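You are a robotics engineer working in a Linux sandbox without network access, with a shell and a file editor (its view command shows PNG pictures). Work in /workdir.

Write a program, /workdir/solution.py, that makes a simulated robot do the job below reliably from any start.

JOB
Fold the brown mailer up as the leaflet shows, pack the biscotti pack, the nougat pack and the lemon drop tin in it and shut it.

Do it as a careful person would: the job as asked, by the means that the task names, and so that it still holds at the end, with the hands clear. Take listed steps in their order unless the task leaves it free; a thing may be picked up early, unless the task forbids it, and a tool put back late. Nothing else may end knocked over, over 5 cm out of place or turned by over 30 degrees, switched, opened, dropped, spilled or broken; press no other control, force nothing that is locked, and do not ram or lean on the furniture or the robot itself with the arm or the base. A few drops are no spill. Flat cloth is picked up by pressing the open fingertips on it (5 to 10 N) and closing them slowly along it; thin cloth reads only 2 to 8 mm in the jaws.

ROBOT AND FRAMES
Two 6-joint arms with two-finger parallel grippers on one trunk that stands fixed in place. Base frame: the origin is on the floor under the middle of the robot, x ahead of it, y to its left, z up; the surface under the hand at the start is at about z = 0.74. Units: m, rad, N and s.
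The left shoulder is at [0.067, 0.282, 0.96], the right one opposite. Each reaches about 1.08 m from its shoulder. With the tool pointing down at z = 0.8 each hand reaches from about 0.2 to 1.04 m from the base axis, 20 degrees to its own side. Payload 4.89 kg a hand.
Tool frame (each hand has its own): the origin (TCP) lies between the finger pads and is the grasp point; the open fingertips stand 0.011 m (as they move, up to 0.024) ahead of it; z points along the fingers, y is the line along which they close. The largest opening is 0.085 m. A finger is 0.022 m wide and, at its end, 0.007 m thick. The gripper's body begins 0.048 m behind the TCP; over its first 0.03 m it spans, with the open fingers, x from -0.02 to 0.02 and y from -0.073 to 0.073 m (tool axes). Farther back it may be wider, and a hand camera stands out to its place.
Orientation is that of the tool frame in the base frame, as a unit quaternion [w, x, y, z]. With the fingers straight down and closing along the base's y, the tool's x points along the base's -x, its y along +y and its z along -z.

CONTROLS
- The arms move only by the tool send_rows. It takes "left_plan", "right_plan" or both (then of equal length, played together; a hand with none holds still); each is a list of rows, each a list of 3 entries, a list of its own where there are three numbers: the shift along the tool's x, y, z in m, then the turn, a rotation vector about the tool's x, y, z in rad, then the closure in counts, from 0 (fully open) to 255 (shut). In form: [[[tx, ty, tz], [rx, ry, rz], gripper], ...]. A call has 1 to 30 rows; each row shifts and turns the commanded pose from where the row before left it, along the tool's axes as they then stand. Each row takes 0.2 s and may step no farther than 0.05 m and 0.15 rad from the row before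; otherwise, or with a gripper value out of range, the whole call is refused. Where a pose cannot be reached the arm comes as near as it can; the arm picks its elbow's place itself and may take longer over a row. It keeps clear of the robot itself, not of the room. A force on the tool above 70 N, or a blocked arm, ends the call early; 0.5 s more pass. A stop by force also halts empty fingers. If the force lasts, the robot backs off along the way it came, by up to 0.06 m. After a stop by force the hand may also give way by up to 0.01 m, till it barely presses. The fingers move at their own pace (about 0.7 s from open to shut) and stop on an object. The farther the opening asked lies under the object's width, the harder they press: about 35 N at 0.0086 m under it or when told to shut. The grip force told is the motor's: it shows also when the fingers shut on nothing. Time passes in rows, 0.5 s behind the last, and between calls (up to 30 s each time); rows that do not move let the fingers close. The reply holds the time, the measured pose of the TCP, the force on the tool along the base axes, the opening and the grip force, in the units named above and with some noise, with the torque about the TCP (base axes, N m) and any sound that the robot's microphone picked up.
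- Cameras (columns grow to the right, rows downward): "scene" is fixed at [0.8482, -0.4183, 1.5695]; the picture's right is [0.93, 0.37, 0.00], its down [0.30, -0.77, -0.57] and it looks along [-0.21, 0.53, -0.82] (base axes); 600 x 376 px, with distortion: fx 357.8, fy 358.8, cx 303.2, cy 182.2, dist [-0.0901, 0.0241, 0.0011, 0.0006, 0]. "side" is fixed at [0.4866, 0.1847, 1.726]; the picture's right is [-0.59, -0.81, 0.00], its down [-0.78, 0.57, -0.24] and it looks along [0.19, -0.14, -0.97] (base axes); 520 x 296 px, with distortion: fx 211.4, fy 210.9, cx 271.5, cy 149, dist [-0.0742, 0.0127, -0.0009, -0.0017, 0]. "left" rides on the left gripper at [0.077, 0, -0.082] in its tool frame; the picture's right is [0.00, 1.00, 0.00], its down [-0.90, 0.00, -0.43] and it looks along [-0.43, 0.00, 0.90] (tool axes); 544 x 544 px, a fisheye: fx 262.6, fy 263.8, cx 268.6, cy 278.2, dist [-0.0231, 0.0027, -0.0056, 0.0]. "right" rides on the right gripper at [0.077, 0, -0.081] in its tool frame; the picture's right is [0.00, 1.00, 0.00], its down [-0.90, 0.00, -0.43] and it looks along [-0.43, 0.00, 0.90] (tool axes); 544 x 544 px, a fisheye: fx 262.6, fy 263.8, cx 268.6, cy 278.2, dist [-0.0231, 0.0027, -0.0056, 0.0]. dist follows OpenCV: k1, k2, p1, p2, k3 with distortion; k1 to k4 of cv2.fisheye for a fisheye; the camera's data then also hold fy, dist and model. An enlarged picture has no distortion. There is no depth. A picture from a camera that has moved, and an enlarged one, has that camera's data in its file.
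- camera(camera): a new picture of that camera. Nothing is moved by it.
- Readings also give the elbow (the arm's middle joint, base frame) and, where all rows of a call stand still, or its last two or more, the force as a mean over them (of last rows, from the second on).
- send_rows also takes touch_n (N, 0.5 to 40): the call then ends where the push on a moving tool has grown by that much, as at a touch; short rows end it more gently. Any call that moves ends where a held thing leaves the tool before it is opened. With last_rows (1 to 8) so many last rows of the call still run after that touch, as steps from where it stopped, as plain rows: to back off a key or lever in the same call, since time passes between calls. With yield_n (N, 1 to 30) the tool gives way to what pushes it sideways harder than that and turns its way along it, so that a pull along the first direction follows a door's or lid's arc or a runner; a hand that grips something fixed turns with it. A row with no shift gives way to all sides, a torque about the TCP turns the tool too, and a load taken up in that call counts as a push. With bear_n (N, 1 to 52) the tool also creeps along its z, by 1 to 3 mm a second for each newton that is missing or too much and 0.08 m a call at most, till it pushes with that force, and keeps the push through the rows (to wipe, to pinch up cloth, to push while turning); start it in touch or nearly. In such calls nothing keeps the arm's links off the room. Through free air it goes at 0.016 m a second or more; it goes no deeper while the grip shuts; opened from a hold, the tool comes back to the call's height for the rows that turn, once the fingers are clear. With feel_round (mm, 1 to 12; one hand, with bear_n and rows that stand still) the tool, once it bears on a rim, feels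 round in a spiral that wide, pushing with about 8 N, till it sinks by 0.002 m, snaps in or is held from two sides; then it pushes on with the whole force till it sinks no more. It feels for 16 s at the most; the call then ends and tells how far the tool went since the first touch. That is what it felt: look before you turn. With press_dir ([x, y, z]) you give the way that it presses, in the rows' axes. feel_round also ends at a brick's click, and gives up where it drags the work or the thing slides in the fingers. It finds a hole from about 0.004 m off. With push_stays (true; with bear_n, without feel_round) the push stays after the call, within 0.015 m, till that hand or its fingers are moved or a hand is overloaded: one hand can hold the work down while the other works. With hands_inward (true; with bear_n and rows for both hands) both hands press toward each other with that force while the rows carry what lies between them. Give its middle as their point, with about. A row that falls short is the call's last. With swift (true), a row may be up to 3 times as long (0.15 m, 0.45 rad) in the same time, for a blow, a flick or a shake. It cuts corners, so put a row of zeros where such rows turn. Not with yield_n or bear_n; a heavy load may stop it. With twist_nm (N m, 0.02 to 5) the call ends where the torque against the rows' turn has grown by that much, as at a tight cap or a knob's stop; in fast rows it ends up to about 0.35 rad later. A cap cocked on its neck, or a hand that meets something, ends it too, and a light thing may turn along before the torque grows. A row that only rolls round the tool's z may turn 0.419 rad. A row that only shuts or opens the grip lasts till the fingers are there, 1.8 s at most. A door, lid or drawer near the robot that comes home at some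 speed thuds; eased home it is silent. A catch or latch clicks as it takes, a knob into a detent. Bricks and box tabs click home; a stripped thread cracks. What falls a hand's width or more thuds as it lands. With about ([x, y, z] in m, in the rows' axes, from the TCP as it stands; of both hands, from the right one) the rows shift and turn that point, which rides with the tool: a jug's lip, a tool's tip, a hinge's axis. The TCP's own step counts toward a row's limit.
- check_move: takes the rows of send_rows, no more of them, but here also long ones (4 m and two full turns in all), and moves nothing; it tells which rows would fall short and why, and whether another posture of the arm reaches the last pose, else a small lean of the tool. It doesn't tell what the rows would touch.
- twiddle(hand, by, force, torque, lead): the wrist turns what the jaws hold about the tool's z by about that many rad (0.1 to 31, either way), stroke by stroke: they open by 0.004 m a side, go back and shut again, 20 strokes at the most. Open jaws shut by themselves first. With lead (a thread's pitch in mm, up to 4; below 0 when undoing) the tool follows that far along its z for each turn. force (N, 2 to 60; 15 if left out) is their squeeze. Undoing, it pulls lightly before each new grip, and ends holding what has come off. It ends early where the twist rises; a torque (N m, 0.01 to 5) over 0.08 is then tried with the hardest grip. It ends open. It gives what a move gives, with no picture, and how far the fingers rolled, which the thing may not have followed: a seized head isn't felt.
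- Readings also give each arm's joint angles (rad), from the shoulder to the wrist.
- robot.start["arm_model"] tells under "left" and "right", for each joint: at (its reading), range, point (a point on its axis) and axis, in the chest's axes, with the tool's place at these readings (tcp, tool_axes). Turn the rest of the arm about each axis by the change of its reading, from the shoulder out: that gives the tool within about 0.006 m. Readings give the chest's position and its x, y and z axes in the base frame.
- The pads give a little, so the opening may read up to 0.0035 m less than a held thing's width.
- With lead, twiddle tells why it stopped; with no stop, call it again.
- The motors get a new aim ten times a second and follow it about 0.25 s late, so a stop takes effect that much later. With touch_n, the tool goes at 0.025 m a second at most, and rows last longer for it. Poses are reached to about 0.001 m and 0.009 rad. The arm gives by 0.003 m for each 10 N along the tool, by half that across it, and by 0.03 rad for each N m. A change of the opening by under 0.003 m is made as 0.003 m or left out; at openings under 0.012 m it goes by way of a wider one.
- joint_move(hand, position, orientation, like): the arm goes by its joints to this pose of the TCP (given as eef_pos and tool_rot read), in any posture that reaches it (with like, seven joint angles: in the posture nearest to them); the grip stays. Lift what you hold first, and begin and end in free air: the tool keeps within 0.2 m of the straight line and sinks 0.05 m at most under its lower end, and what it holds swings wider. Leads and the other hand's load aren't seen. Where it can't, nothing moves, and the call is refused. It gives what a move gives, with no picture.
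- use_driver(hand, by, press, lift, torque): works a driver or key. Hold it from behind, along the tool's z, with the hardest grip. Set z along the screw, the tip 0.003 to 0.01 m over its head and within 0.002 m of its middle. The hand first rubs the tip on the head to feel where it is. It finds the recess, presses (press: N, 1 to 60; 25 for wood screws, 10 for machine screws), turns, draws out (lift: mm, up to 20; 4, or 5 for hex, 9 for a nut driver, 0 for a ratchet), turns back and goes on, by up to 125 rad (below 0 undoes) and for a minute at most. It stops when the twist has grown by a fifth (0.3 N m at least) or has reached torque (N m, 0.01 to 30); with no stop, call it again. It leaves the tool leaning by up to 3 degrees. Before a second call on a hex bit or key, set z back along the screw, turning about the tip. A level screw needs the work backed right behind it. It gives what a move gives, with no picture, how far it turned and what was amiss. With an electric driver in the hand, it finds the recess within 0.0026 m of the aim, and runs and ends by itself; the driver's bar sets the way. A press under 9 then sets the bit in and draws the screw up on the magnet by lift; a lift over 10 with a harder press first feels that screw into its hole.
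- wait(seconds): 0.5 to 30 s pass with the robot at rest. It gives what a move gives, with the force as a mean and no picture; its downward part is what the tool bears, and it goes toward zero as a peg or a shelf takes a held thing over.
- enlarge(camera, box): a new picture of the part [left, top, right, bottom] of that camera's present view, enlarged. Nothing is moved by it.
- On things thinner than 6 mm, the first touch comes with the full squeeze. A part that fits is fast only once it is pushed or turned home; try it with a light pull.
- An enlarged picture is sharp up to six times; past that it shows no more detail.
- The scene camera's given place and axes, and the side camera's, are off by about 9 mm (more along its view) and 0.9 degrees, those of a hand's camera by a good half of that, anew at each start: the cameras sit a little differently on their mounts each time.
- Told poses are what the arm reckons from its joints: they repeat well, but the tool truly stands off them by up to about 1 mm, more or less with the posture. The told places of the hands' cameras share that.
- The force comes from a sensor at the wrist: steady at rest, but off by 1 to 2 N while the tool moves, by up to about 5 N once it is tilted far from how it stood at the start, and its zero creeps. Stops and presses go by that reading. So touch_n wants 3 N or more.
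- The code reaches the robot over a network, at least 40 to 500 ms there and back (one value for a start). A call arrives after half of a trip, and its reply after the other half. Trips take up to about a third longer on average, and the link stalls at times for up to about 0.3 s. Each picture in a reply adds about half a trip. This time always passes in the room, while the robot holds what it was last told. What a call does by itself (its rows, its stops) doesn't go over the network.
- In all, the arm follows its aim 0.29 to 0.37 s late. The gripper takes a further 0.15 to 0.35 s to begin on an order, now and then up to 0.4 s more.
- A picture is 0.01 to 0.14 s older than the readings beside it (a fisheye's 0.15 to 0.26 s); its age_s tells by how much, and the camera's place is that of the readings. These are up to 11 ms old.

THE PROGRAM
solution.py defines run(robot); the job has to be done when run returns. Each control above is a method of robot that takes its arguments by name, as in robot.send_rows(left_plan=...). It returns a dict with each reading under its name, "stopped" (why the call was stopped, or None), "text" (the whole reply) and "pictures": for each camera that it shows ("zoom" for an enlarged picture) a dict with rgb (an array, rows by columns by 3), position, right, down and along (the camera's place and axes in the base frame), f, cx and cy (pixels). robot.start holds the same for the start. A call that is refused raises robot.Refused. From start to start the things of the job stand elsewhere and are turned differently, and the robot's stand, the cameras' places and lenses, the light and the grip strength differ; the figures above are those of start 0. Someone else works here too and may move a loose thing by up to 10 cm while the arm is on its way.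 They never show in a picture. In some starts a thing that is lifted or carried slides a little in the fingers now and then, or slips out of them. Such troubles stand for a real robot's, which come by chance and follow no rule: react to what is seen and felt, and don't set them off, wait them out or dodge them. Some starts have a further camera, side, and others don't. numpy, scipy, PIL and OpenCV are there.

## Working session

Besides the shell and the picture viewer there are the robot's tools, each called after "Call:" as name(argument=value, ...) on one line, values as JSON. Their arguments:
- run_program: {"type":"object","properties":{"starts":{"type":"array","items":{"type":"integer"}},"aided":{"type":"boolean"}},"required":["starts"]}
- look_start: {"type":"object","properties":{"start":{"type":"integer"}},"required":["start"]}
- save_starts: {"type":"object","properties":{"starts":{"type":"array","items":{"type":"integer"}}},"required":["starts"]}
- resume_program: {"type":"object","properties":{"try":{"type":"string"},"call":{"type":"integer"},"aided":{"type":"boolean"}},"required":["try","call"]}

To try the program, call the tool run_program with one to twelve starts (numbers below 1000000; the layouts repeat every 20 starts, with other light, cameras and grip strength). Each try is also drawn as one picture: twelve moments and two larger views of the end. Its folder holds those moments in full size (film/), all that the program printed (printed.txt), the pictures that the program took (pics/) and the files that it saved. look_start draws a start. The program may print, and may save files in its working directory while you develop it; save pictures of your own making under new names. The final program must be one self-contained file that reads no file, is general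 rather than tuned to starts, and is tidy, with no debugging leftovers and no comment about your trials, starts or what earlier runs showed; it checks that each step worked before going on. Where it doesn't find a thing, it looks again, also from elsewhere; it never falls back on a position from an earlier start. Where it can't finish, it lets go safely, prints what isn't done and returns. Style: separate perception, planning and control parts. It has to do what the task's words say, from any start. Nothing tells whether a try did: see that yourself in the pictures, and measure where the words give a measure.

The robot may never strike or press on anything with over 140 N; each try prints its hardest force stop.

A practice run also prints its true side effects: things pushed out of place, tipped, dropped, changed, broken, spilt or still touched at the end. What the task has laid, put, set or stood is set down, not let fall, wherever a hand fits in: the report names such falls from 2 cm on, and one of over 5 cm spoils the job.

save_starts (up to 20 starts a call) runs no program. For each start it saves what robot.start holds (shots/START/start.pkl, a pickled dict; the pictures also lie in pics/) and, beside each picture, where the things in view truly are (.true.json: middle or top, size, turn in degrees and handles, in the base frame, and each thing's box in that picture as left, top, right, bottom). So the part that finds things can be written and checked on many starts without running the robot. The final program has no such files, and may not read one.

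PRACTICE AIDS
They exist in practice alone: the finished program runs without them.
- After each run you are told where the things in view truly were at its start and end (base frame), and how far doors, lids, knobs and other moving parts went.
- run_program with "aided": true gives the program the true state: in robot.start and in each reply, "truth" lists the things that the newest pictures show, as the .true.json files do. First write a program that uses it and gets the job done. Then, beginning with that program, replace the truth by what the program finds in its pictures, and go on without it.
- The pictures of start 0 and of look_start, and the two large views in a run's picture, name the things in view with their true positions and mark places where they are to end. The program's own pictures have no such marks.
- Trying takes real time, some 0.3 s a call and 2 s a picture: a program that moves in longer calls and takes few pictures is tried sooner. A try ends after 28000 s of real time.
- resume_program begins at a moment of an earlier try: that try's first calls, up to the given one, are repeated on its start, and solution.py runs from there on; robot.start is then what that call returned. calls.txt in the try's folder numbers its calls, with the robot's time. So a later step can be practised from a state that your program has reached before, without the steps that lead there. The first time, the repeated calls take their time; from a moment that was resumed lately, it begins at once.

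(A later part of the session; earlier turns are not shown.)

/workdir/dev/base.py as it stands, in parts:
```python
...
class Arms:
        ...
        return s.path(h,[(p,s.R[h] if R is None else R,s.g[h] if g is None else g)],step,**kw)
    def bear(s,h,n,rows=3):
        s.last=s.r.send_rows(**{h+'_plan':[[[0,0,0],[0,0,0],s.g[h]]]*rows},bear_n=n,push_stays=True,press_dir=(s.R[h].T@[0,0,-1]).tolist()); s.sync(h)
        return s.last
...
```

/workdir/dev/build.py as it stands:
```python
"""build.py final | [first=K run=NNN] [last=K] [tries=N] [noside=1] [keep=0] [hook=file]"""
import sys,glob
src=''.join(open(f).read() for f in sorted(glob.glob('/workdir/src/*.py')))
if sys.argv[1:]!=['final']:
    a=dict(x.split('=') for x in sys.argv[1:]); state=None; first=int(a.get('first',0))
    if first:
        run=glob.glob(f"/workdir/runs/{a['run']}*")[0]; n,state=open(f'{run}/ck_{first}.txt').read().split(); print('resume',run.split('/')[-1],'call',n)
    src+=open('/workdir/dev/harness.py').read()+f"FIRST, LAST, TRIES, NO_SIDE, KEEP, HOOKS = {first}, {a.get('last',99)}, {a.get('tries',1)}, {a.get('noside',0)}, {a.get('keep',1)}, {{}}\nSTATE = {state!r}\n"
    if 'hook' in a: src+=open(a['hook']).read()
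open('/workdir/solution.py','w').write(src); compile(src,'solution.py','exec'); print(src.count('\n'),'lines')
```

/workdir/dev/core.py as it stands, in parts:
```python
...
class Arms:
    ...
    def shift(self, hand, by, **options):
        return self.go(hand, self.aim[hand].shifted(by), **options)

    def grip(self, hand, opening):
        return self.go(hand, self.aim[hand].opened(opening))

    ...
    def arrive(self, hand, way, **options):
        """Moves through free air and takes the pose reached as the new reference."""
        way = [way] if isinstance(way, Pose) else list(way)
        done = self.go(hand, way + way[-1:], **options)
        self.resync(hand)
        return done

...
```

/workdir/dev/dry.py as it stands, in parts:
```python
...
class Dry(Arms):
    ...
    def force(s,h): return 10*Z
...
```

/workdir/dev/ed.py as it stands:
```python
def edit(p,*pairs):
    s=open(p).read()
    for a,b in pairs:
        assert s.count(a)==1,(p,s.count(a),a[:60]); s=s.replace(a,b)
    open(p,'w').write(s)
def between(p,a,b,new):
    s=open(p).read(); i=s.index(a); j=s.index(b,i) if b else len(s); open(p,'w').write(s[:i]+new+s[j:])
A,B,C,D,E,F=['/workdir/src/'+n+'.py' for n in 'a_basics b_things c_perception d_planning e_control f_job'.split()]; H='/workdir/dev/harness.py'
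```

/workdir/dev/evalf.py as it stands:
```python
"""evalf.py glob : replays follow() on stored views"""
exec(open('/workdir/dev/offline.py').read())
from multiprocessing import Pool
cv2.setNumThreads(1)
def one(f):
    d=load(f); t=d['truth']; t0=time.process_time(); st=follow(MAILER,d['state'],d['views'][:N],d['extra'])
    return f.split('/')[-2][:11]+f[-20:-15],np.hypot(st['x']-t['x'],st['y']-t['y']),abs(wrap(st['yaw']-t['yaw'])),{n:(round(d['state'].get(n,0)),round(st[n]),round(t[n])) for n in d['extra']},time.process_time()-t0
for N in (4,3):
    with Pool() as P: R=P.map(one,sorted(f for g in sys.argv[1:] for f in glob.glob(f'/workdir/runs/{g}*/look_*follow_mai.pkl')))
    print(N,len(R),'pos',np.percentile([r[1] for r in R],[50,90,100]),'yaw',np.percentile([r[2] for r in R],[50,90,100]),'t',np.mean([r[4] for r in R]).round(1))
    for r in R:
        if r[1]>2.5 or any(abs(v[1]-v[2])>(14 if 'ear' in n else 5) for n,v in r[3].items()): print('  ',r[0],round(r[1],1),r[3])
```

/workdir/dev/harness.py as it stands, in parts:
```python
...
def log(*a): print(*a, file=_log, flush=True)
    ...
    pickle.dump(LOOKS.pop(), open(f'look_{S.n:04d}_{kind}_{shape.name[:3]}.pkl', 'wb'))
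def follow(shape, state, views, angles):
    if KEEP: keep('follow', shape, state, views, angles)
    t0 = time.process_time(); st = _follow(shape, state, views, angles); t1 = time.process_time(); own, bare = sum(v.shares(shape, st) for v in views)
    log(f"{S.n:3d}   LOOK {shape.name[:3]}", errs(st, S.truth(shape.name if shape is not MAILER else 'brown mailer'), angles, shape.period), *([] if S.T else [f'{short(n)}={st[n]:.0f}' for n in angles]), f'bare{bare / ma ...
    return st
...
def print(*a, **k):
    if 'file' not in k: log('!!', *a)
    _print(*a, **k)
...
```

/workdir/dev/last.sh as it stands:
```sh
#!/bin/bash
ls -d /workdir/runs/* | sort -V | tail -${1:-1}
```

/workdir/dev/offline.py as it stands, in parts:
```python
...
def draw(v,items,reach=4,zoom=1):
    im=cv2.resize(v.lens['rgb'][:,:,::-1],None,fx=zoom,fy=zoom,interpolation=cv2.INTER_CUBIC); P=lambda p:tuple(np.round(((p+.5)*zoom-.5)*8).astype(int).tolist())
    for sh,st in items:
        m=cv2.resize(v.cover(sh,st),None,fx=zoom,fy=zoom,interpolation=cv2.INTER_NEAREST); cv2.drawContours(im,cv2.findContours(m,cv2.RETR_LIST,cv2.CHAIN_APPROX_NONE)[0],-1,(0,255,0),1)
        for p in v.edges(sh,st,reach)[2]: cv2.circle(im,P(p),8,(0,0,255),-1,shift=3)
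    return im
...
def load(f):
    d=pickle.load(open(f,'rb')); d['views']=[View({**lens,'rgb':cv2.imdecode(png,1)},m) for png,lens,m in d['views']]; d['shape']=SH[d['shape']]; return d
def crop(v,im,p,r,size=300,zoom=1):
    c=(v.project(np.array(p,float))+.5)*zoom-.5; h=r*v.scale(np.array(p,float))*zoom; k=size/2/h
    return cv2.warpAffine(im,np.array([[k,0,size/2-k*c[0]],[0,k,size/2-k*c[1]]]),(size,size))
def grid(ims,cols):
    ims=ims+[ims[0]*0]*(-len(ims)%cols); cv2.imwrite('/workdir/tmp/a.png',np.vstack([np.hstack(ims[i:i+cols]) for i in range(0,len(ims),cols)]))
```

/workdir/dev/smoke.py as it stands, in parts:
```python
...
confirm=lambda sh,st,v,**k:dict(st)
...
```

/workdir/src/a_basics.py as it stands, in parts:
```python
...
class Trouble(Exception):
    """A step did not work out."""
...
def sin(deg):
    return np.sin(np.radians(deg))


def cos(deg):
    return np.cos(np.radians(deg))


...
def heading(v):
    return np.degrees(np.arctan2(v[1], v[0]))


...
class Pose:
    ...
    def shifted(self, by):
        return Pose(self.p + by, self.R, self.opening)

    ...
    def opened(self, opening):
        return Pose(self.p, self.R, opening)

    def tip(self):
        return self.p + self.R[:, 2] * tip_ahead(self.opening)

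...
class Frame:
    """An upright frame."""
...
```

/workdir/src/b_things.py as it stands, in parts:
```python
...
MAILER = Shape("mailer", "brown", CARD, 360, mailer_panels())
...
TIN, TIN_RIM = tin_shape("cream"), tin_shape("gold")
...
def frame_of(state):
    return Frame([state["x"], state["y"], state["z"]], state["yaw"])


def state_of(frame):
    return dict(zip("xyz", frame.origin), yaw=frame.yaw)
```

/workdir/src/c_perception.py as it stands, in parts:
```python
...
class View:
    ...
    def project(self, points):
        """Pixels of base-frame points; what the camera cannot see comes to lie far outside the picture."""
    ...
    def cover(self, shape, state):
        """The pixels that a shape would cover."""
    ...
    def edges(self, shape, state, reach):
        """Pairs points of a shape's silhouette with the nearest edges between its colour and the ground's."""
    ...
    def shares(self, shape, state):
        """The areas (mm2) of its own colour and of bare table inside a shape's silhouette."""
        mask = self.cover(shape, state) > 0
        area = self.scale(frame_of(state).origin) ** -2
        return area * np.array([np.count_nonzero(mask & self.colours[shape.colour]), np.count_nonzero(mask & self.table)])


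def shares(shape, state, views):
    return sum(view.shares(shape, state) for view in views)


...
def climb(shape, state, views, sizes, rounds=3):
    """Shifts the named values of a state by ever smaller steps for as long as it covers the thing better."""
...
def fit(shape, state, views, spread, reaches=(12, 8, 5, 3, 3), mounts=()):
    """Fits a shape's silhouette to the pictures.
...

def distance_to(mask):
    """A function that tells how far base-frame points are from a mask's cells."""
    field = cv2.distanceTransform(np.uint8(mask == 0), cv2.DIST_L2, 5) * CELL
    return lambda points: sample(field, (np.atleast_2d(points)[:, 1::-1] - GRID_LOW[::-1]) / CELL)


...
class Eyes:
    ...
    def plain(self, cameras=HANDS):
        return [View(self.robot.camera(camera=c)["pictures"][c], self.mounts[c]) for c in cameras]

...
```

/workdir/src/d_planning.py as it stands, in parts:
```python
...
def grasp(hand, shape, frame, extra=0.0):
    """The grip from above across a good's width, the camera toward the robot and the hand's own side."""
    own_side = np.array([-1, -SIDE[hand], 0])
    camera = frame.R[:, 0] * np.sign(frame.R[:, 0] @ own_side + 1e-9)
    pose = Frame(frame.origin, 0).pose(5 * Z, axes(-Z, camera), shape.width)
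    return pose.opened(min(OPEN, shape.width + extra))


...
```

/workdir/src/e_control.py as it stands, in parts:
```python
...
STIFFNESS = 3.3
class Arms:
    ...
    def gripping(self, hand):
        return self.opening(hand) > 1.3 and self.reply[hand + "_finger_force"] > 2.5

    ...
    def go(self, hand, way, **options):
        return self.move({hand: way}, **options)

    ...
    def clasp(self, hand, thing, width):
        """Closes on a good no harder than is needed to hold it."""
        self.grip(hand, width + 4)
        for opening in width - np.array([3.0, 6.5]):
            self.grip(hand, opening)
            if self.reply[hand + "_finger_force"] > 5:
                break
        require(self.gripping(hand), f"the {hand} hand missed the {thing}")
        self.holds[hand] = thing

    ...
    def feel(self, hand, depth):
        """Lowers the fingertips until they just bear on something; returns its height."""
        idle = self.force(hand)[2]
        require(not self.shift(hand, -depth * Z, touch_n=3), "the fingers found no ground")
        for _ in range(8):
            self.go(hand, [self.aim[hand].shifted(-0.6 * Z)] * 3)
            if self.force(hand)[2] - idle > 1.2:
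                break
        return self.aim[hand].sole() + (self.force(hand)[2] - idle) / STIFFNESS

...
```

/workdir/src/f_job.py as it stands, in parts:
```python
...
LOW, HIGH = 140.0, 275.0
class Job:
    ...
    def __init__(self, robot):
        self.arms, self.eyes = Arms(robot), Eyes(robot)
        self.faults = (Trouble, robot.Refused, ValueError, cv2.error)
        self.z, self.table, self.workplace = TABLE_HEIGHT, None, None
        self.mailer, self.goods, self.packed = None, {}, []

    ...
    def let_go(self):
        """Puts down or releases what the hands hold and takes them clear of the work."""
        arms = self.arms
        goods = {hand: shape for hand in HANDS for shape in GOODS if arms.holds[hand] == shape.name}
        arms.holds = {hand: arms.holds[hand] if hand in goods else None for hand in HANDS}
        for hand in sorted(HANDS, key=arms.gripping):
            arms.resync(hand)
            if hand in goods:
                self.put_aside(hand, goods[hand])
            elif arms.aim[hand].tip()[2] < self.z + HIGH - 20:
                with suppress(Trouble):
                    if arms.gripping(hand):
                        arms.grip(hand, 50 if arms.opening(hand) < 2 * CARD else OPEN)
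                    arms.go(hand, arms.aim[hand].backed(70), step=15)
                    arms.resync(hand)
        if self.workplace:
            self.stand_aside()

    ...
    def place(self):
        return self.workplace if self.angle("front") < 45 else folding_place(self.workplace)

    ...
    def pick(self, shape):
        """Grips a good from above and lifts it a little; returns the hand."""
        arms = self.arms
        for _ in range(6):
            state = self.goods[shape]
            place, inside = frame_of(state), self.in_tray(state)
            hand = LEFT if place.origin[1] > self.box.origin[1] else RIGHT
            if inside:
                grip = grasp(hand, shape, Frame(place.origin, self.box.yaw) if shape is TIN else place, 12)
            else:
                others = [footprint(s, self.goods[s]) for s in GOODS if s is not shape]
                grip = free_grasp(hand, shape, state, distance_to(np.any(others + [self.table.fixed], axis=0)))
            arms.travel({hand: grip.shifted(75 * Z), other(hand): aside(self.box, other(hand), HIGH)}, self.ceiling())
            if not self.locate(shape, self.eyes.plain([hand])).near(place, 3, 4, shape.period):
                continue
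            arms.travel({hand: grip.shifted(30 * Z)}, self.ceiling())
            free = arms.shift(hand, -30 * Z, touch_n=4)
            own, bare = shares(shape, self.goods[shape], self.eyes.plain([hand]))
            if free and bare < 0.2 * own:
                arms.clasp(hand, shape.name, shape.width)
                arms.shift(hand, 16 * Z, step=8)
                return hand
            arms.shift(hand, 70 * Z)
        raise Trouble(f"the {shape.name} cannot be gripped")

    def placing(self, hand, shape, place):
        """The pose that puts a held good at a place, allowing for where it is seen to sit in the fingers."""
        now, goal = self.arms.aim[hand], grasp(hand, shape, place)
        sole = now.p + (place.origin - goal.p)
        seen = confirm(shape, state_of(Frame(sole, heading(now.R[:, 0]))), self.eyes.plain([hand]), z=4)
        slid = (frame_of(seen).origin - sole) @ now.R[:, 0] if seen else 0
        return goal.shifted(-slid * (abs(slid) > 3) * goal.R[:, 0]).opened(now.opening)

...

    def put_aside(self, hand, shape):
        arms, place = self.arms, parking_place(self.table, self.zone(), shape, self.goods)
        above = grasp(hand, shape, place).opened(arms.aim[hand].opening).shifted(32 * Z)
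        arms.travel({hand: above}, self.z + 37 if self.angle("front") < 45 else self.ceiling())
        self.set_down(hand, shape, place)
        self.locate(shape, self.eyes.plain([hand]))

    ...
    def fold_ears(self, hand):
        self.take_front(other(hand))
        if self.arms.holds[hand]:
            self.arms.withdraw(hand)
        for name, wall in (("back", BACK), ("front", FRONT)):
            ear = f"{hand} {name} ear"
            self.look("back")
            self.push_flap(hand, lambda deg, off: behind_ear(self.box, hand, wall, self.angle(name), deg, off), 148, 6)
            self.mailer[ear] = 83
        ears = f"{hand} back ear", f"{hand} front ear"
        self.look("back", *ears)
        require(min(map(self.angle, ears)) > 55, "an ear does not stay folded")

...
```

```bash
cd /workdir; sed -n '14,62p' runs/055_start15/log.txt | cut -c1-120; sed -n '23,26p;42,44p;77,79p' runs/055_start15/calls.txt; cat > tmp/t.py <<'E'
exec(open('dev/offline.py').read())
d=load('runs/055_start12/look_0187_follow_mai.pkl'); ims=[]
for f in (90,66,42,12): print(f,[v.shares(MAILER,{**d['state'],'front':f}).round() for v in d['views']])
for v in d['views']:
    im=draw(v,[(MAILER,d['state'])]); im[v.colours['brown']&(v.cover(MAILER,d['state'])==0)]=(255,0,255); ims.append(cv2.resize(im,(500,500)))
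grid(ims,2)
E
python3 tmp/t.py
```

```text
 15   FIND lem err[-2.0 1.4 -1.5] 0.1s
== 1 bring the blank to the workplace (call 15, 18 s)
 16 arrive<travel L[-231 -104 200]w85 R[251 26 200]w85 box[-1 -1]0
 17 arrive<travel L[-269 165 87]w70 R[251 26 275]w0
 18   CONF bis err[0.6 0.0 0.4]
 19 arrive<travel L[-269 165 42]w70
 20 pick<set_up L[-269 164 12]w70
 22 grip<clasp L[-269 164 6]w42 g0
 23 grip<clasp L[-269 165 5]w38 g8
 24 pick<set_up L[-269 164 21]w38 bis[-268 164 16]-43
 25 arrive<travel L[-317 151 37]w35 bis[-295 157 -0]-64 STOP  the held thing left the tool; the commanded pose is now th
!! While trying to bring the blank to the workplace: the biscotti pack slipped from the left hand.
 26 let_go L[-317 151 106]w35
 27 arrive<travel L[-232 -104 201]w85 R[252 26 200]w85
 31   LOOK mai err[0.9 1.0 -0.1] bare0.00 0.5s
 31   FIND bis err[-0.5 0.6 0.0] 0.4s
 32 let_go<set_up L[-231 -104 271]w85
 33 let_go<set_up R[252 27 270]w85
 34 arrive<travel L[-231 -104 200]w85 R[252 26 200]w85
 35 arrive<travel L[-296 157 86]w70 R[252 27 275]w0
 36   CONF bis err[0.2 -0.4 -0.3]
 37 arrive<travel L[-295 157 41]w70
 38 pick<set_up L[-294 157 11]w70
 40 grip<clasp L[-294 157 5]w42 g0
 41 grip<clasp L[-294 157 5]w38 g8
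 42 pick<set_up L[-295 158 21]w38 bis[-294 157 16]-64
 43 arrive<travel L[-365 137 37]w35 bis[-336 146 -0]83 STOP  the held thing left the tool; the commanded pose is now the
!! While trying to bring the blank to the workplace: the biscotti pack slipped from the left hand.
 44 let_go L[-365 137 107]w35
 45 arrive<travel L[-233 -104 200]w85 R[252 26 200]w85
 49   LOOK mai err[0.9 1.2 -0.1] bare0.00 0.5s
 49   FIND bis err[-0.6 1.1 -2.2] 0.3s
 50 let_go<set_up L[-232 -104 269]w85
 51 let_go<set_up R[252 27 270]w85
 52 arrive<travel L[-231 -105 201]w85 R[252 26 201]w85
 53 arrive<travel L[-335 146 86]w70 R[251 26 275]w0
 54   CONF bis err[0.3 -0.6 -0.4]
 55 arrive<travel L[-334 146 41]w70
 56 pick<set_up L[-334 146 11]w70
 58 grip<clasp L[-334 146 5]w42 g0
 59 grip<clasp L[-334 146 5]w38 g8
 60 pick<set_up L[-334 146 21]w38 bis[-335 146 16]82
 61 arrive<travel L[-419 121 37]w38 bis[-419 121 32]16
 62   CONF bis err[0.0 -0.7 0.1]
 63 arrive<set_down L[-418 121 19]w38 bis[-418 121 13]17
 64 set_down<put_aside L[-418 122 5]w38 bis[-418 121 -0]16
 65 grip<set_down L[-418 122 6]w44
 66 set_down<put_aside L[-418 121 80]w44
 67   CONF bis err[1.3 -0.8 0.2]
23 36.9 s send_rows
24 38.1 s send_rows
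25 40.1 s send_rows
26 41.8 s send_rows
42 62.3 s send_rows
43 64.7 s send_rows
44 66.4 s send_rows
77 111.9 s send_rows
78 113.7 s send_rows
79 115.5 s send_rows
90 [array([51476.,   177.]), array([67745.,    48.]), array([46836.,   304.]), array([66263.,   955.])]
66 [array([52168.,   279.]), array([67880.,    92.]), array([47183.,   768.]), array([66474.,  1563.])]
42 [array([53094.,   259.]), array([67958.,    97.]), array([48263.,   911.]), array([66565.,  1563.])]
12 [array([52956.,   206.]), array([68025.,    98.]), array([48747.,   946.]), array([66678.,  1563.])]
```

View /workdir/tmp/a.png

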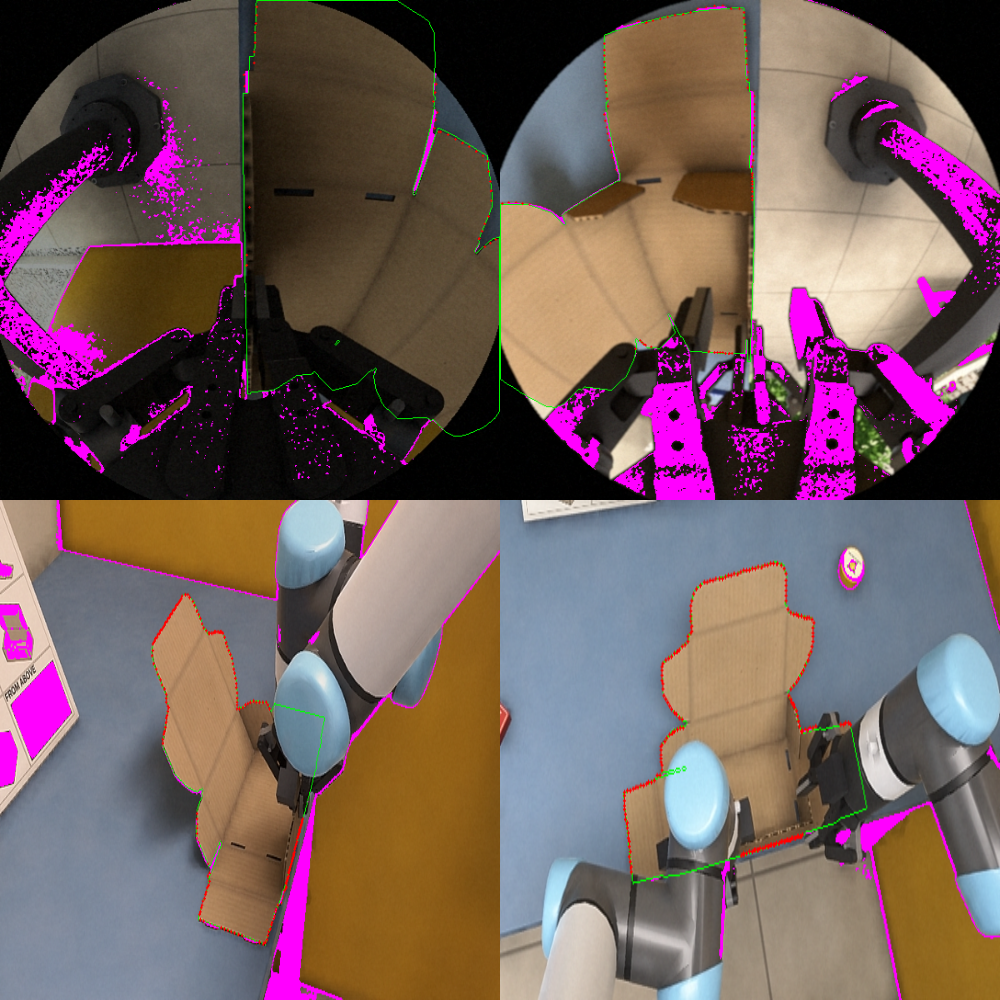

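View /workdir/runs/055_start7/film.png

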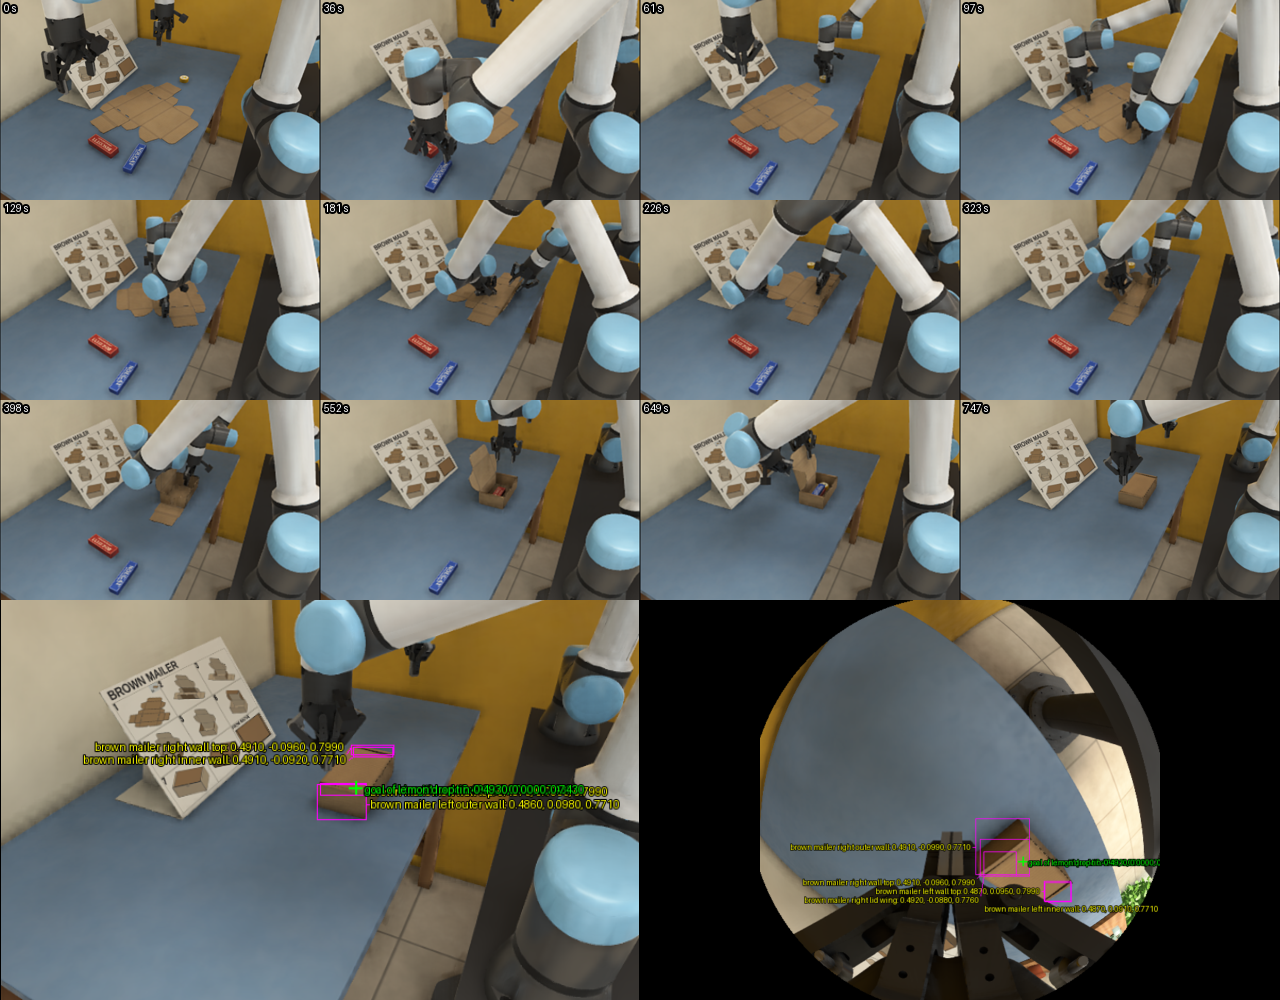

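```bash
cd /workdir && cat > tmp/t.py <<'E'
exec(open('dev/offline.py').read())
np.set_printoptions(precision=2)
for run in ('055_start12','055_start7'):
    R=[[] for _ in range(4)]
    for f in sorted(glob.glob(f'runs/{run}/look_*follow*.pkl'))[::2]:
        for k,(png,_,_) in enumerate(pickle.load(open(f,'rb'))['views']):
            red, green, blue = cv2.split(cv2.GaussianBlur(cv2.imdecode(png,1).astype(np.float32), (0, 0), 0.8) + 4)
            F=[np.log(red / blue), np.log(green / np.sqrt(red * blue)), np.log(red + green + blue)]
            top = (F[0] < -0.1) & (F[2] > 4.7); R[k].append([np.median(x[top]) for x in F]+[np.percentile(F[2][470:520,200:340],90)])
    for r in R: print(np.nanmin(r,0),np.nanmedian(r,0),np.nanmax(r,0))
E
python3 tmp/t.py 2>/dev/null
```

```text
(no output)
```

```bash
cd /workdir && sed -i 's/F\[2\]\[470:520,200:340\]/F[2][-70:-20,200:340]/' tmp/t.py && python3 tmp/t.py 2>&1 | tail -9
```

```text
[-0.3   0.01  5.22  4.05] [-0.29  0.02  5.49  4.28] [-0.17  0.02  5.63  4.37]
[-0.22 -0.    5.92  4.5 ] [-0.19 -0.    6.05  4.57] [-0.17  0.    6.14  4.8 ]
[-0.2  -0.02  5.88  5.91] [-0.19 -0.02  5.93  6.  ] [-0.19 -0.02  6.    6.09]
[-0.29 -0.    5.97  6.04] [-0.28  0.    6.03  6.11] [-0.27  0.    6.09  6.19]
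[-0.23  0.01  5.44  4.05] [-0.22  0.01  5.71  4.68] [-0.19  0.01  5.84  5.07]
[-0.25  0.01  5.71  4.41] [-0.21  0.02  5.87  4.91] [-0.18  0.02  5.96  6.16]
[-0.3   0.03  5.64  5.7 ] [-0.29  0.03  5.71  5.79] [-0.28  0.03  5.77  5.9 ]
[-0.24  0.02  5.5   5.61] [-0.24  0.02  5.55  5.68] [-0.23  0.03  5.6   6.22]
```

```bash
cd /workdir && python3 - <<'E'
exec(open('dev/ed.py').read())
between(C,'def follow(','def distance_to(','''def support(shape, state, views):
    """The length (mm) of the pictures' edges that lie on a shape's silhouette, less a toll for bare table inside it."""
    length = -0.03 * shares(shape, state, views)[1]
    for view in views:
        points, owners, seen, normal, scale = view.edges(shape, state, 3)
        miss = np.sum((view.project(shape.place(state, points, owners)) - seen) * normal, axis=1)
        seen, scale = (a[np.abs(miss) < 0.6 + 1.5 * scale] for a in (seen, scale))
        crowd = np.maximum(0, 1 - np.linalg.norm(seen[:, None] - seen, axis=2) / (5 * scale)).sum(axis=0)
        length += np.sum(5 / crowd)
    return length


def follow(shape, state, views, angles):
    """The new place of a shape and the named angles; what was known of them yields only to a clearly better fit."""
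    def better(guesses, spread):
        fits = [fit(shape, guess, views, spread)[0] for guess in guesses]
        return max([best] + fits, key=lambda found: support(shape, found, views) + 40 * (found is best))

    free = dict(x=6, y=6, yaw=2, **dict.fromkeys(angles, 10))
    best, _, quality = fit(shape, state, views, free)
    own, bare = shares(shape, best, views)
    if quality < 0.6 or bare > 0.05 * own:
        rough = [climb(shape, {**state, "yaw": state["yaw"] + deg}, views, dict(x=24, y=24, yaw=8)) for deg in (0, -30, 30)]
        best = better(rough, free)
    for name in angles:
        degrees = [deg for deg in best[name] + np.arange(-96, 97, 12) if -10 - 25 * (name == "lid") < deg < 98]
        best = better([{**best, name: deg} for deg in degrees], {name: 6})
    return fit(shape, best, views, free, (4, 3, 3))[0]


''')
edit('dev/evalf.py',("for N in (4,3):","for N in (4,):"))
E
rm runs/055_start12/look_02*follow* runs/055_start12/look_019*follow*; time python3 dev/evalf.py 053_start8 055
```

```text
4 76 pos [1.2 1.7 2.7] yaw [0.3 0.4 0.7] t 2.1
   053_start8_0154 0.9 {'back': (65, 54, 53), 'right back ear': (83, 82, 83), 'right front ear': (83, 69, 88)}
   055_start7_0299 2.7 {'front': (89, 87, 88), 'left outer': (0, 1, 0)}
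   055_start7_0313 1.8 {'left outer': (44, 40, 48)}
   055_start7_0469 1.5 {'left wing': (89, 95, 88)}
   055_start7_0525 1.8 {'lid': (90, 113, 91)}
real	1m22.481s
user	2m39.457s
sys	0m0.343s
```

```bash
cd /workdir && grep -h CALIB runs/055*/log.txt runs/053_start8/log.txt; cat > tmp/t.py <<'E'
exec(open('/workdir/dev/offline.py').read())
from multiprocessing import Pool
cv2.setNumThreads(1)
def one(a):
    k,f=a; rng=np.random.default_rng(k); d=load(f); t=d['truth']; s=dict(d['state']); mode=k%2 if d['extra'] else 0
    if mode==0: a=rng.uniform(0,360); s['x']+=100*cos(a); s['y']+=100*sin(a); s['yaw']+=rng.uniform(-35,35)
    else: n=d['extra'][-1]; s[n]=s.get(n,0)+(rng.uniform(15,60) if t[n]<45 else -rng.uniform(15,60))
    st=follow(MAILER,s,d['views'][:3],d['extra'])
    return f.split('/')[-2][:11]+f[-20:-15],np.hypot(st['x']-t['x'],st['y']-t['y']),mode,{n:(round(s.get(n,0)),round(st[n]),round(t[n])) for n in d['extra']}
with Pool() as P: R=P.map(one,enumerate(sorted(f for g in ('055_start7','055_start12') for f in glob.glob(f'/workdir/runs/{g}*/look_*follow_mai.pkl'))))
print(len(R))
for r in R:
    if r[1]>3 or any(abs(v[1]-v[2])>(14 if 'ear' in n else 5) for n,v in r[3].items()): print('  ',r[0],round(r[1],1),r[2],r[3])
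E
time python3 tmp/t.py
```

```text
 11   CALIB err[-0.0 0.9 -0.2] left[0.2 3.8 -3.4 -0.1 0.1 0.6] right[-0.8 0.3 5.3 0.1 -0.2 -0.2]
 15   CALIB err[0.0 0.9 -0.2] scene[-3.2 -2.2 10.7 0.6 0.9 -0.5] side[0.5 -4.9 3.0 0.0 -0.2 0.1]
 58   CALIB err[-0.3 -0.6 -0.1] scene[-3.3 -3.2 8.8 0.5 1.0 -0.5] side[0.7 -2.6 2.0 0.1 -0.2 0.1]
 11   CALIB err[1.2 1.2 -0.1] left[-0.0 -2.2 -4.1 -0.3 0.0 -0.2] right[1.1 1.6 -15.6 0.4 -0.3 0.1]
 15   CALIB err[1.1 1.3 -0.0] scene[7.9 2.1 -14.6 0.8 -0.1 0.4] side[-1.1 -6.1 -7.7 0.1 -0.4 0.2]
 11   CALIB err[-0.0 1.4 0.4] left[1.4 -1.4 -6.4 0.2 -0.3 -0.5] right[4.5 0.2 12.2 0.1 0.0 0.1]
 15   CALIB err[0.0 1.3 0.4] scene[1.0 1.1 -14.4 0.1 0.1 -0.1] side[-0.1 4.8 3.2 -0.6 0.2 -0.3]
111   CALIB err[-0.7 -1.2 0.2] scene[-2.7 5.0 -13.6 0.2 0.3 -0.1] side[-4.1 2.0 2.2 -0.8 0.5 -0.3]
  9   CALIB err[-0.1 1.2 -0.2] left[2.2 -1.3 -1.2 -0.3 0.2 0.3] right[2.0 -5.5 -9.9 0.2 0.1 0.0]
 11   CALIB err[-0.1 1.2 -0.2] scene[-0.4 -2.2 1.7 -0.1 0.2 -0.6] side[5.1 7.8 -1.7 -0.0 -0.4 0.4]
 66   CALIB err[1.0 0.4 0.2] scene[-2.6 -2.7 1.6 -0.1 0.3 -0.7] side[0.5 0.3 -2.5 -0.3 -0.2 0.4]
56
   055_start7_0208 0.8 1 {'back': (52, 52, 53), 'right back ear': (83, 84, 84), 'right front ear': (66, 65, 88)}
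   055_start7_0240 1.5 1 {'back': (52, 52, 53), 'left back ear': (83, 78, 84), 'left front ear': (48, 59, 86)}
   055_start7_0299 3.4 1 {'front': (89, 87, 88), 'left outer': (47, 1, 0)}
   055_start7_0313 2.0 0 {'left outer': (44, 40, 48)}
   055_start7_0469 1.4 1 {'left wing': (32, 95, 88)}
   055_start7_0525 1.6 1 {'lid': (38, 115, 91)}
real	1m23.947s
user	2m39.871s
sys	0m0.296s
```

```bash
cd /workdir && awk '/^== 11/,/^== 12/' runs/055_start7/log.txt | cut -c1-110; cat > tmp/t.py <<'E'
exec(open('dev/offline.py').read())
ims=[]
for f in sorted(glob.glob('runs/055_start7/look_04*confirm_lem.pkl'))[-3:]:
    d=load(f); v=d['views'][0]; t=d['truth']
    for m in (TIN,TIN_RIM):
        r,doubt,q=fit(m,d['state'],[v],dict(x=10,y=10,yaw=8,**d['extra']),(12,8,5,3)); print(m.colour,np.array([r[k]-t[k] for k in 'xyz']),round(q,2),np.array(list(doubt.values())))
        ims.append(crop(v,draw(v,[(m,r)],zoom=3),frame_of(t).origin+15*Z,45,330,3))
grid(ims[::2]+ims[1::2],3)
E
python3 tmp/t.py
```

```text
== 11 pack the lemon drop tin (call 421, 584 s)
422 arrive<travel L[-251 -33 275]w0 R[251 143 87]w79
423   CONF lem err[0.3 0.6 -1.3]
424 arrive<travel R[251 144 43]w79
425 pick<pack R[251 144 13]w78
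427 grip<clasp R[251 144 5]w50 g0
428 grip<clasp R[251 144 5]w46 g3
429 grip<clasp R[251 144 5]w46 g20
430 pick<pack R[252 145 20]w46 lem[253 144 16]-21
431 arrive<travel R[235 -1 83]w46 lem[235 -0 78]25
435   LOOK mai err[-1.6 -0.5 0.4] bare0.00 0.6s
436   CONF lem err[2.9 0.0 -0.4]
437 arrive<travel R[59 -2 82]w46 box[2 1]0 lem[60 -2 78]26
441   LOOK mai err[-1.4 -0.5 0.3] bare0.00 0.6s
442   CONF lem err[3.3 -0.9 1.8]
443 arrive<set_down R[60 -1 22]w46 box[1 1]0 lem[60 -1 17]25
444 set_down<pack R[60 -1 14]w46 lem[60 -1 9]25
445 grip<set_down R[59 -1 15]w53 lem[60 0 3]26
446 set_down<pack R[60 -1 90]w53
447 arrive<travel L[-251 -34 275]w0 R[-51 -5 149]w60
451   LOOK mai err[-1.0 -0.4 0.1] bare0.01 0.6s
452   CONF lem err[0.5 1.1 -1.8]
== 12 fold the left wing in (call 452, 618 s)
cream [-1.3  2.6 -3. ] 1.0 [0.3 0.5 7.4 0.8]
gold [-0.6  9.8  1.2] 0.1 [4.5 4.5 8.  3.9]
cream [ -3.4 -11.2  14.1] 0.3 [0.6 1.7 7.9 1.2]
gold [-0.7  3.4 -3.3] 0.9 [0.4 0.7 7.7 1.1]
cream [-3.4  1.3  0.2] 0.2 [1.7 0.6 8. ]
gold [-1.2 -0.   0.2] 1.0 [0.3 0.4 8. ]
```

View /workdir/tmp/a.png

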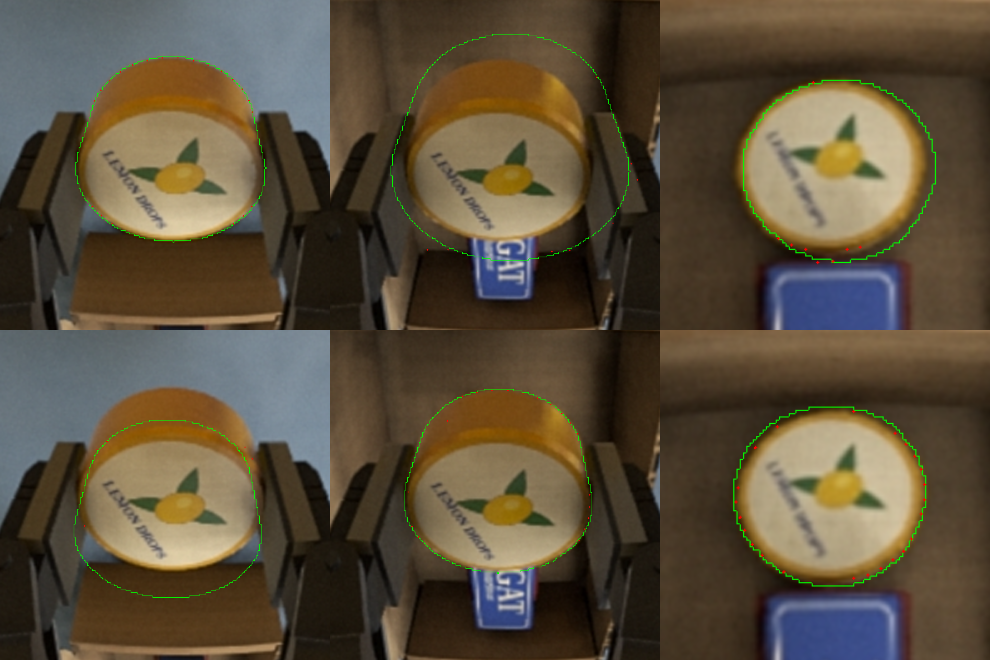

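```bash
cd /workdir && python3 - <<'E'
exec(open('dev/ed.py').read())
between(E,'        idle = self.force(hand)[2]\n','    def bear(','''        idle, goal = self.force(hand)[2], self.aim[hand].shifted(-depth * Z)
        while not self.go(hand, goal, touch_n=3):
            for _ in range(8):
                self.go(hand, [self.aim[hand].shifted(-0.6 * Z)] * 3)
                push = self.force(hand)[2] - idle
                if push > 1.2:
                    return self.aim[hand].sole() + push / STIFFNESS
        raise Trouble("the fingers found no ground")

''')
edit(E,('''        for opening in width - np.array([3.0, 6.5]):''','''        for opening in width - np.array([2.0, 5.2, 8.4]):'''),('''"_finger_force"] > 5:''','''"_finger_force"] > 13:'''))
between(F,'    def placing(','    def put_aside(','''    def seat(self, hand, shape):
        """How far toward the camera a held good is seen to sit in the fingers; NaN if that cannot be seen."""
        now = self.arms.aim[hand]
        sole = now.p - grasp(hand, shape, Frame(0 * Z, 0)).p
        seen = confirm(shape, state_of(Frame(sole, heading(now.R[:, 0]))), self.eyes.plain([hand]), z=4)
        return (frame_of(seen).origin - sole) @ now.R[:, 0] if seen else np.nan

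    def placing(self, hand, shape, place):
        """The pose that puts a held good at a place, allowing for how far it has slid in the fingers."""
        goal, slid = grasp(hand, shape, place), self.seat(hand, shape) - self.first_seat
        return goal.shifted(-slid * goal.R[:, 0] if abs(slid) > 1.5 else 0).opened(self.arms.aim[hand].opening)

    def set_down(self, hand, shape, place):
        """Lowers a held good until it rests and lets go of it."""
        arms, pose = self.arms, self.placing(hand, shape, place)
        arms.arrive({hand: [pose.shifted((arms.aim[hand].p - pose.p) * Z), pose.shifted(14 * Z)]}, step=14)
        for _ in range(3):
            if arms.go(hand, pose.shifted(-Z), touch_n=4):
                break
        arms.grip(hand, shape.width + 6)
        self.goods[shape] = state_of(place)
        arms.shift(hand, 75 * Z, step=20)

''')
edit(F,('''                arms.shift(hand, 16 * Z, step=8)
''','''                self.first_seat = self.seat(hand, shape)
                arms.shift(hand, 16 * Z, step=8)
'''),('self.mailer, self.goods, self.packed = None, {}, []','self.mailer, self.goods, self.packed, self.first_seat = None, {}, [], np.nan'),
('min(map(self.angle, ears)) > 55','min(map(self.angle, ears)) > 40'),('tries=5','tries=8'),
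('''            elif arms.aim[hand].tip()[2] < self.z + HIGH - 20:''','''            elif arms.gripping(hand) or arms.aim[hand].tip()[2] < self.z + 190:'''))
E
python3 dev/build.py tries=8 && python3 dev/smoke.py 15 && python3 dev/build.py first=1 run=055_start15 last=1 tries=8
```

```text
1771 lines
294 calls 
== END (call 498, 0 s)
resume 055_start15 call 15
1771 lines
```

Call:
resume_program(try="055_start15", call=15, aided=true)

```text
start 15: the program ran to its end; ended at 192 s after 142 calls; force stops 0; side effects: none; picture: runs/056_start15/film.png
truly, at the start (base frame, m): brown mailer middle [0.473, -0.095, 0.741], turned -105.0 degrees; biscotti pack middle [0.702, 0.121, 0.751], turned -148.0 degrees; brown mailer inside top [0.477, -0.096, 0.743], turned -105.0 degrees; nougat pack middle [0.598, 0.169, 0.749], turned -84.0 degrees; lemon drop tin middle [0.701, -0.291, 0.75], turned 170.0 degrees; brown mailer left inner wall middle [0.523, 0.09, 0.741], turned to 0.0 degrees (shut 90.0, open 0.0); brown mailer left wall top middle [0.515, 0.059, 0.741], turned to 0.0 degrees (shut 90.0, open 0.0); brown mailer left outer wall middle [0.506, 0.028, 0.741], turned to -0.0 degrees (shut 90.0, open 0.0); brown mailer left back ear middle [0.583, -0.002, 0.741], turned to 0.0 degrees (shut 90.0, open 0.0); brown mailer left front ear middle [0.425, 0.041, 0.741], turned to -0.0 degrees (shut 90.0, open 0.0); brown mailer right lid wing middle [0.604, -0.243, 0.741], turned to 0.0 degrees (shut 90.0, open 0.0); brown mailer right back ear middle [0.521, -0.231, 0.741], turned to 0.0 degrees (shut 90.0, open 0.0); brown mailer right inner wall middle [0.423, -0.28, 0.741], turned to 0.0 degrees (shut 90.0, open 0.0); brown mailer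 right wall top middle [0.431, -0.249, 0.741], turned to 0.0 degrees (shut 90.0, open 0.0); brown mailer left lid wing middle [0.661, -0.034, 0.741], turned to 0.0 degrees (shut 90.0, open 0.0); brown mailer right outer wall middle [0.44, -0.218, 0.741], turned to -0.0 degrees (shut 90.0, open 0.0)
truly, at the end (base frame, m): brown mailer middle [0.499, 0.001, 0.742], turned -90.0 degrees; biscotti pack middle [0.7, 0.276, 0.751], turned 91.0 degrees; brown mailer inside top [0.503, 0.001, 0.743], turned -90.0 degrees; nougat pack middle [0.562, 0.312, 0.749], turned -5.0 degrees; lemon drop tin middle [0.701, -0.291, 0.75], turned 170.0 degrees; brown mailer left inner wall middle [0.5, 0.192, 0.742], turned to 0.0 degrees (shut 90.0, open 0.0); brown mailer right inner wall middle [0.498, -0.191, 0.742], turned to 0.0 degrees (shut 90.0, open 0.0); brown mailer left wall top middle [0.5, 0.161, 0.742], turned to 0.0 degrees (shut 90.0, open 0.0); brown mailer right wall top middle [0.498, -0.159, 0.742], turned to 0.0 degrees (shut 90.0, open 0.0); brown mailer left outer wall middle [0.499, 0.128, 0.742], turned to 0.0 degrees (shut 90.0, open 0.0); brown mailer right outer wall middle [0.499, -0.127, 0.742], turned to -0.0 degrees (shut 90.0, open 0.0); brown mailer left front ear middle [0.418, 0.12, 0.742], turned to 0.0 degrees (shut 90.0, open 0.0); brown mailer right front ear middle [0.417, -0.118, 0.742], turned to 0.0 degrees (shut 90.0, open 0.0); brown mailer left back ear middle [0.581, 0.119, 0.742], turned to 0.1 degrees (shut 90.0, open 0.0); brown mailer right back ear middle [0.58, -0.118, 0.742], turned to 0.2 degrees (shut 90.0, open 0.0); brown mailer left lid wing middle [0.664, 0.108, 0.742], turned to 0.0 degrees (shut 90.0, open 0.0)
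truly, parts that move: brown mailer left inner wall turns from 90 (shut) to 0 (open) degrees: 0 at the start, 0 to 0 on the way, 0 at the end; brown mailer left wall top turns from 90 (shut) to 0 (open) degrees: 0 at the start, 0 to 0 on the way, 0 at the end; brown mailer left outer wall turns from 90 (shut) to 0 (open) degrees: -0 at the start, -0 to -0 on the way, 0 at the end; brown mailer left back ear turns from 90 (shut) to 0 (open) degrees: 0 at the start, 0 to 0.5 on the way, 0.1 at the end; brown mailer left front ear turns from 90 (shut) to 0 (open) degrees: -0 at the start, -0 to -0 on the way, 0 at the end; brown mailer right lid wing turns from 90 (shut) to 0 (open) degrees: 0 at the start, 0 to 0 on the way, 0 at the end; brown mailer right back ear turns from 90 (shut) to 0 (open) degrees: 0 at the start, 0 to 0.2 on the way, 0.2 at the end; brown mailer right inner wall turns from 90 (shut) to 0 (open) degrees: 0 at the start, 0 to 0 on the way, 0 at the end
While trying to bring the blank to the workplace: the biscotti pack slipped from the left hand.
While trying to bring the blank to the workplace: the biscotti pack slipped from the left hand.
While trying to bring the blank to the workplace: the nougat pack slipped from the left hand.
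While trying to bring the blank to the workplace: the nougat pack slipped from the left hand.
While trying to bring the blank to the workplace: the nougat pack slipped from the left hand.
```

```bash
cd /workdir; grep -E "clasp|bis\[|nou\[|lem\[|==|!!" $(dev/last.sh)/log.txt | cut -c1-110
```

```text
== 1 bring the blank to the workplace (call 19, 21 s)
 20 arrive<travel L[-231 -104 199]w85 R[251 26 200]w85 box[-1 -1]0 bis[-269 164 -0]-43 nou[-289 51 -0]21 lem[1
 26 grip<clasp L[-269 164 6]w42 g0
 27 grip<clasp L[-269 164 5]w38 g4
 28 grip<clasp L[-269 164 5]w38 g14
 30 pick<set_up L[-268 165 21]w38 bis[-268 164 16]-43
 31 arrive<travel L[-318 151 37]w33 bis[-299 156 -0]-67 STOP  the held thing left the tool; the commanded pose
!! While trying to bring the blank to the workplace: the biscotti pack slipped from the left hand.
 45 grip<clasp L[-298 155 6]w42 g0
 46 grip<clasp L[-298 155 5]w38 g4
 47 grip<clasp L[-298 155 5]w38 g15
 49 pick<set_up L[-298 155 21]w38 bis[-299 156 16]-67
 50 arrive<travel L[-368 136 37]w32 bis[-337 144 -0]81 STOP  the held thing left the tool; the commanded pose 
!! While trying to bring the blank to the workplace: the biscotti pack slipped from the left hand.
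 63 grip<clasp L[-337 145 6]w42 g0
 64 grip<clasp L[-337 145 5]w38 g5
 65 grip<clasp L[-337 144 6]w38 g15
 67 pick<set_up L[-336 145 21]w38 bis[-337 146 15]80 tilt1
 68 arrive<travel L[-419 122 37]w38 bis[-418 123 31]16
 70 arrive<set_down L[-418 121 19]w38 bis[-417 122 14]15
 71 set_down<put_aside L[-419 122 5]w38 bis[-418 122 -0]16
 82 grip<clasp L[-289 51 6]w34 g0
 83 grip<clasp L[-289 52 5]w29 g4
 84 grip<clasp L[-289 51 6]w29 g15
 86 pick<set_up L[-289 51 21]w29 nou[-288 51 16]21
 87 arrive<travel L[-354 15 36]w25 nou[-329 30 -0]46 STOP  the held thing left the tool; the commanded pose is
!! While trying to bring the blank to the workplace: the nougat pack slipped from the left hand.
102 grip<clasp L[-330 29 6]w35 g0
103 grip<clasp L[-330 29 5]w29 g3
104 grip<clasp L[-330 29 5]w29 g15
106 pick<set_up L[-329 29 21]w29 nou[-329 30 16]46
107 arrive<travel L[-392 -7 38]w24 nou[-365 10 -0]68 STOP  the held thing left the tool; the commanded pose is
!! While trying to bring the blank to the workplace: the nougat pack slipped from the left hand.
120 grip<clasp L[-366 9 5]w35 g0
121 grip<clasp L[-365 9 5]w29 g6
122 grip<clasp L[-366 9 5]w29 g16
124 pick<set_up L[-366 9 21]w29 nou[-365 9 16]68
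125 arrive<travel L[-424 -26 36]w23 nou[-417 -21 -0]-80 STOP  the held thing left the tool; the commanded pose
!! While trying to bring the blank to the workplace: the nougat pack slipped from the left hand.
== END (call 157, 189 s)
```

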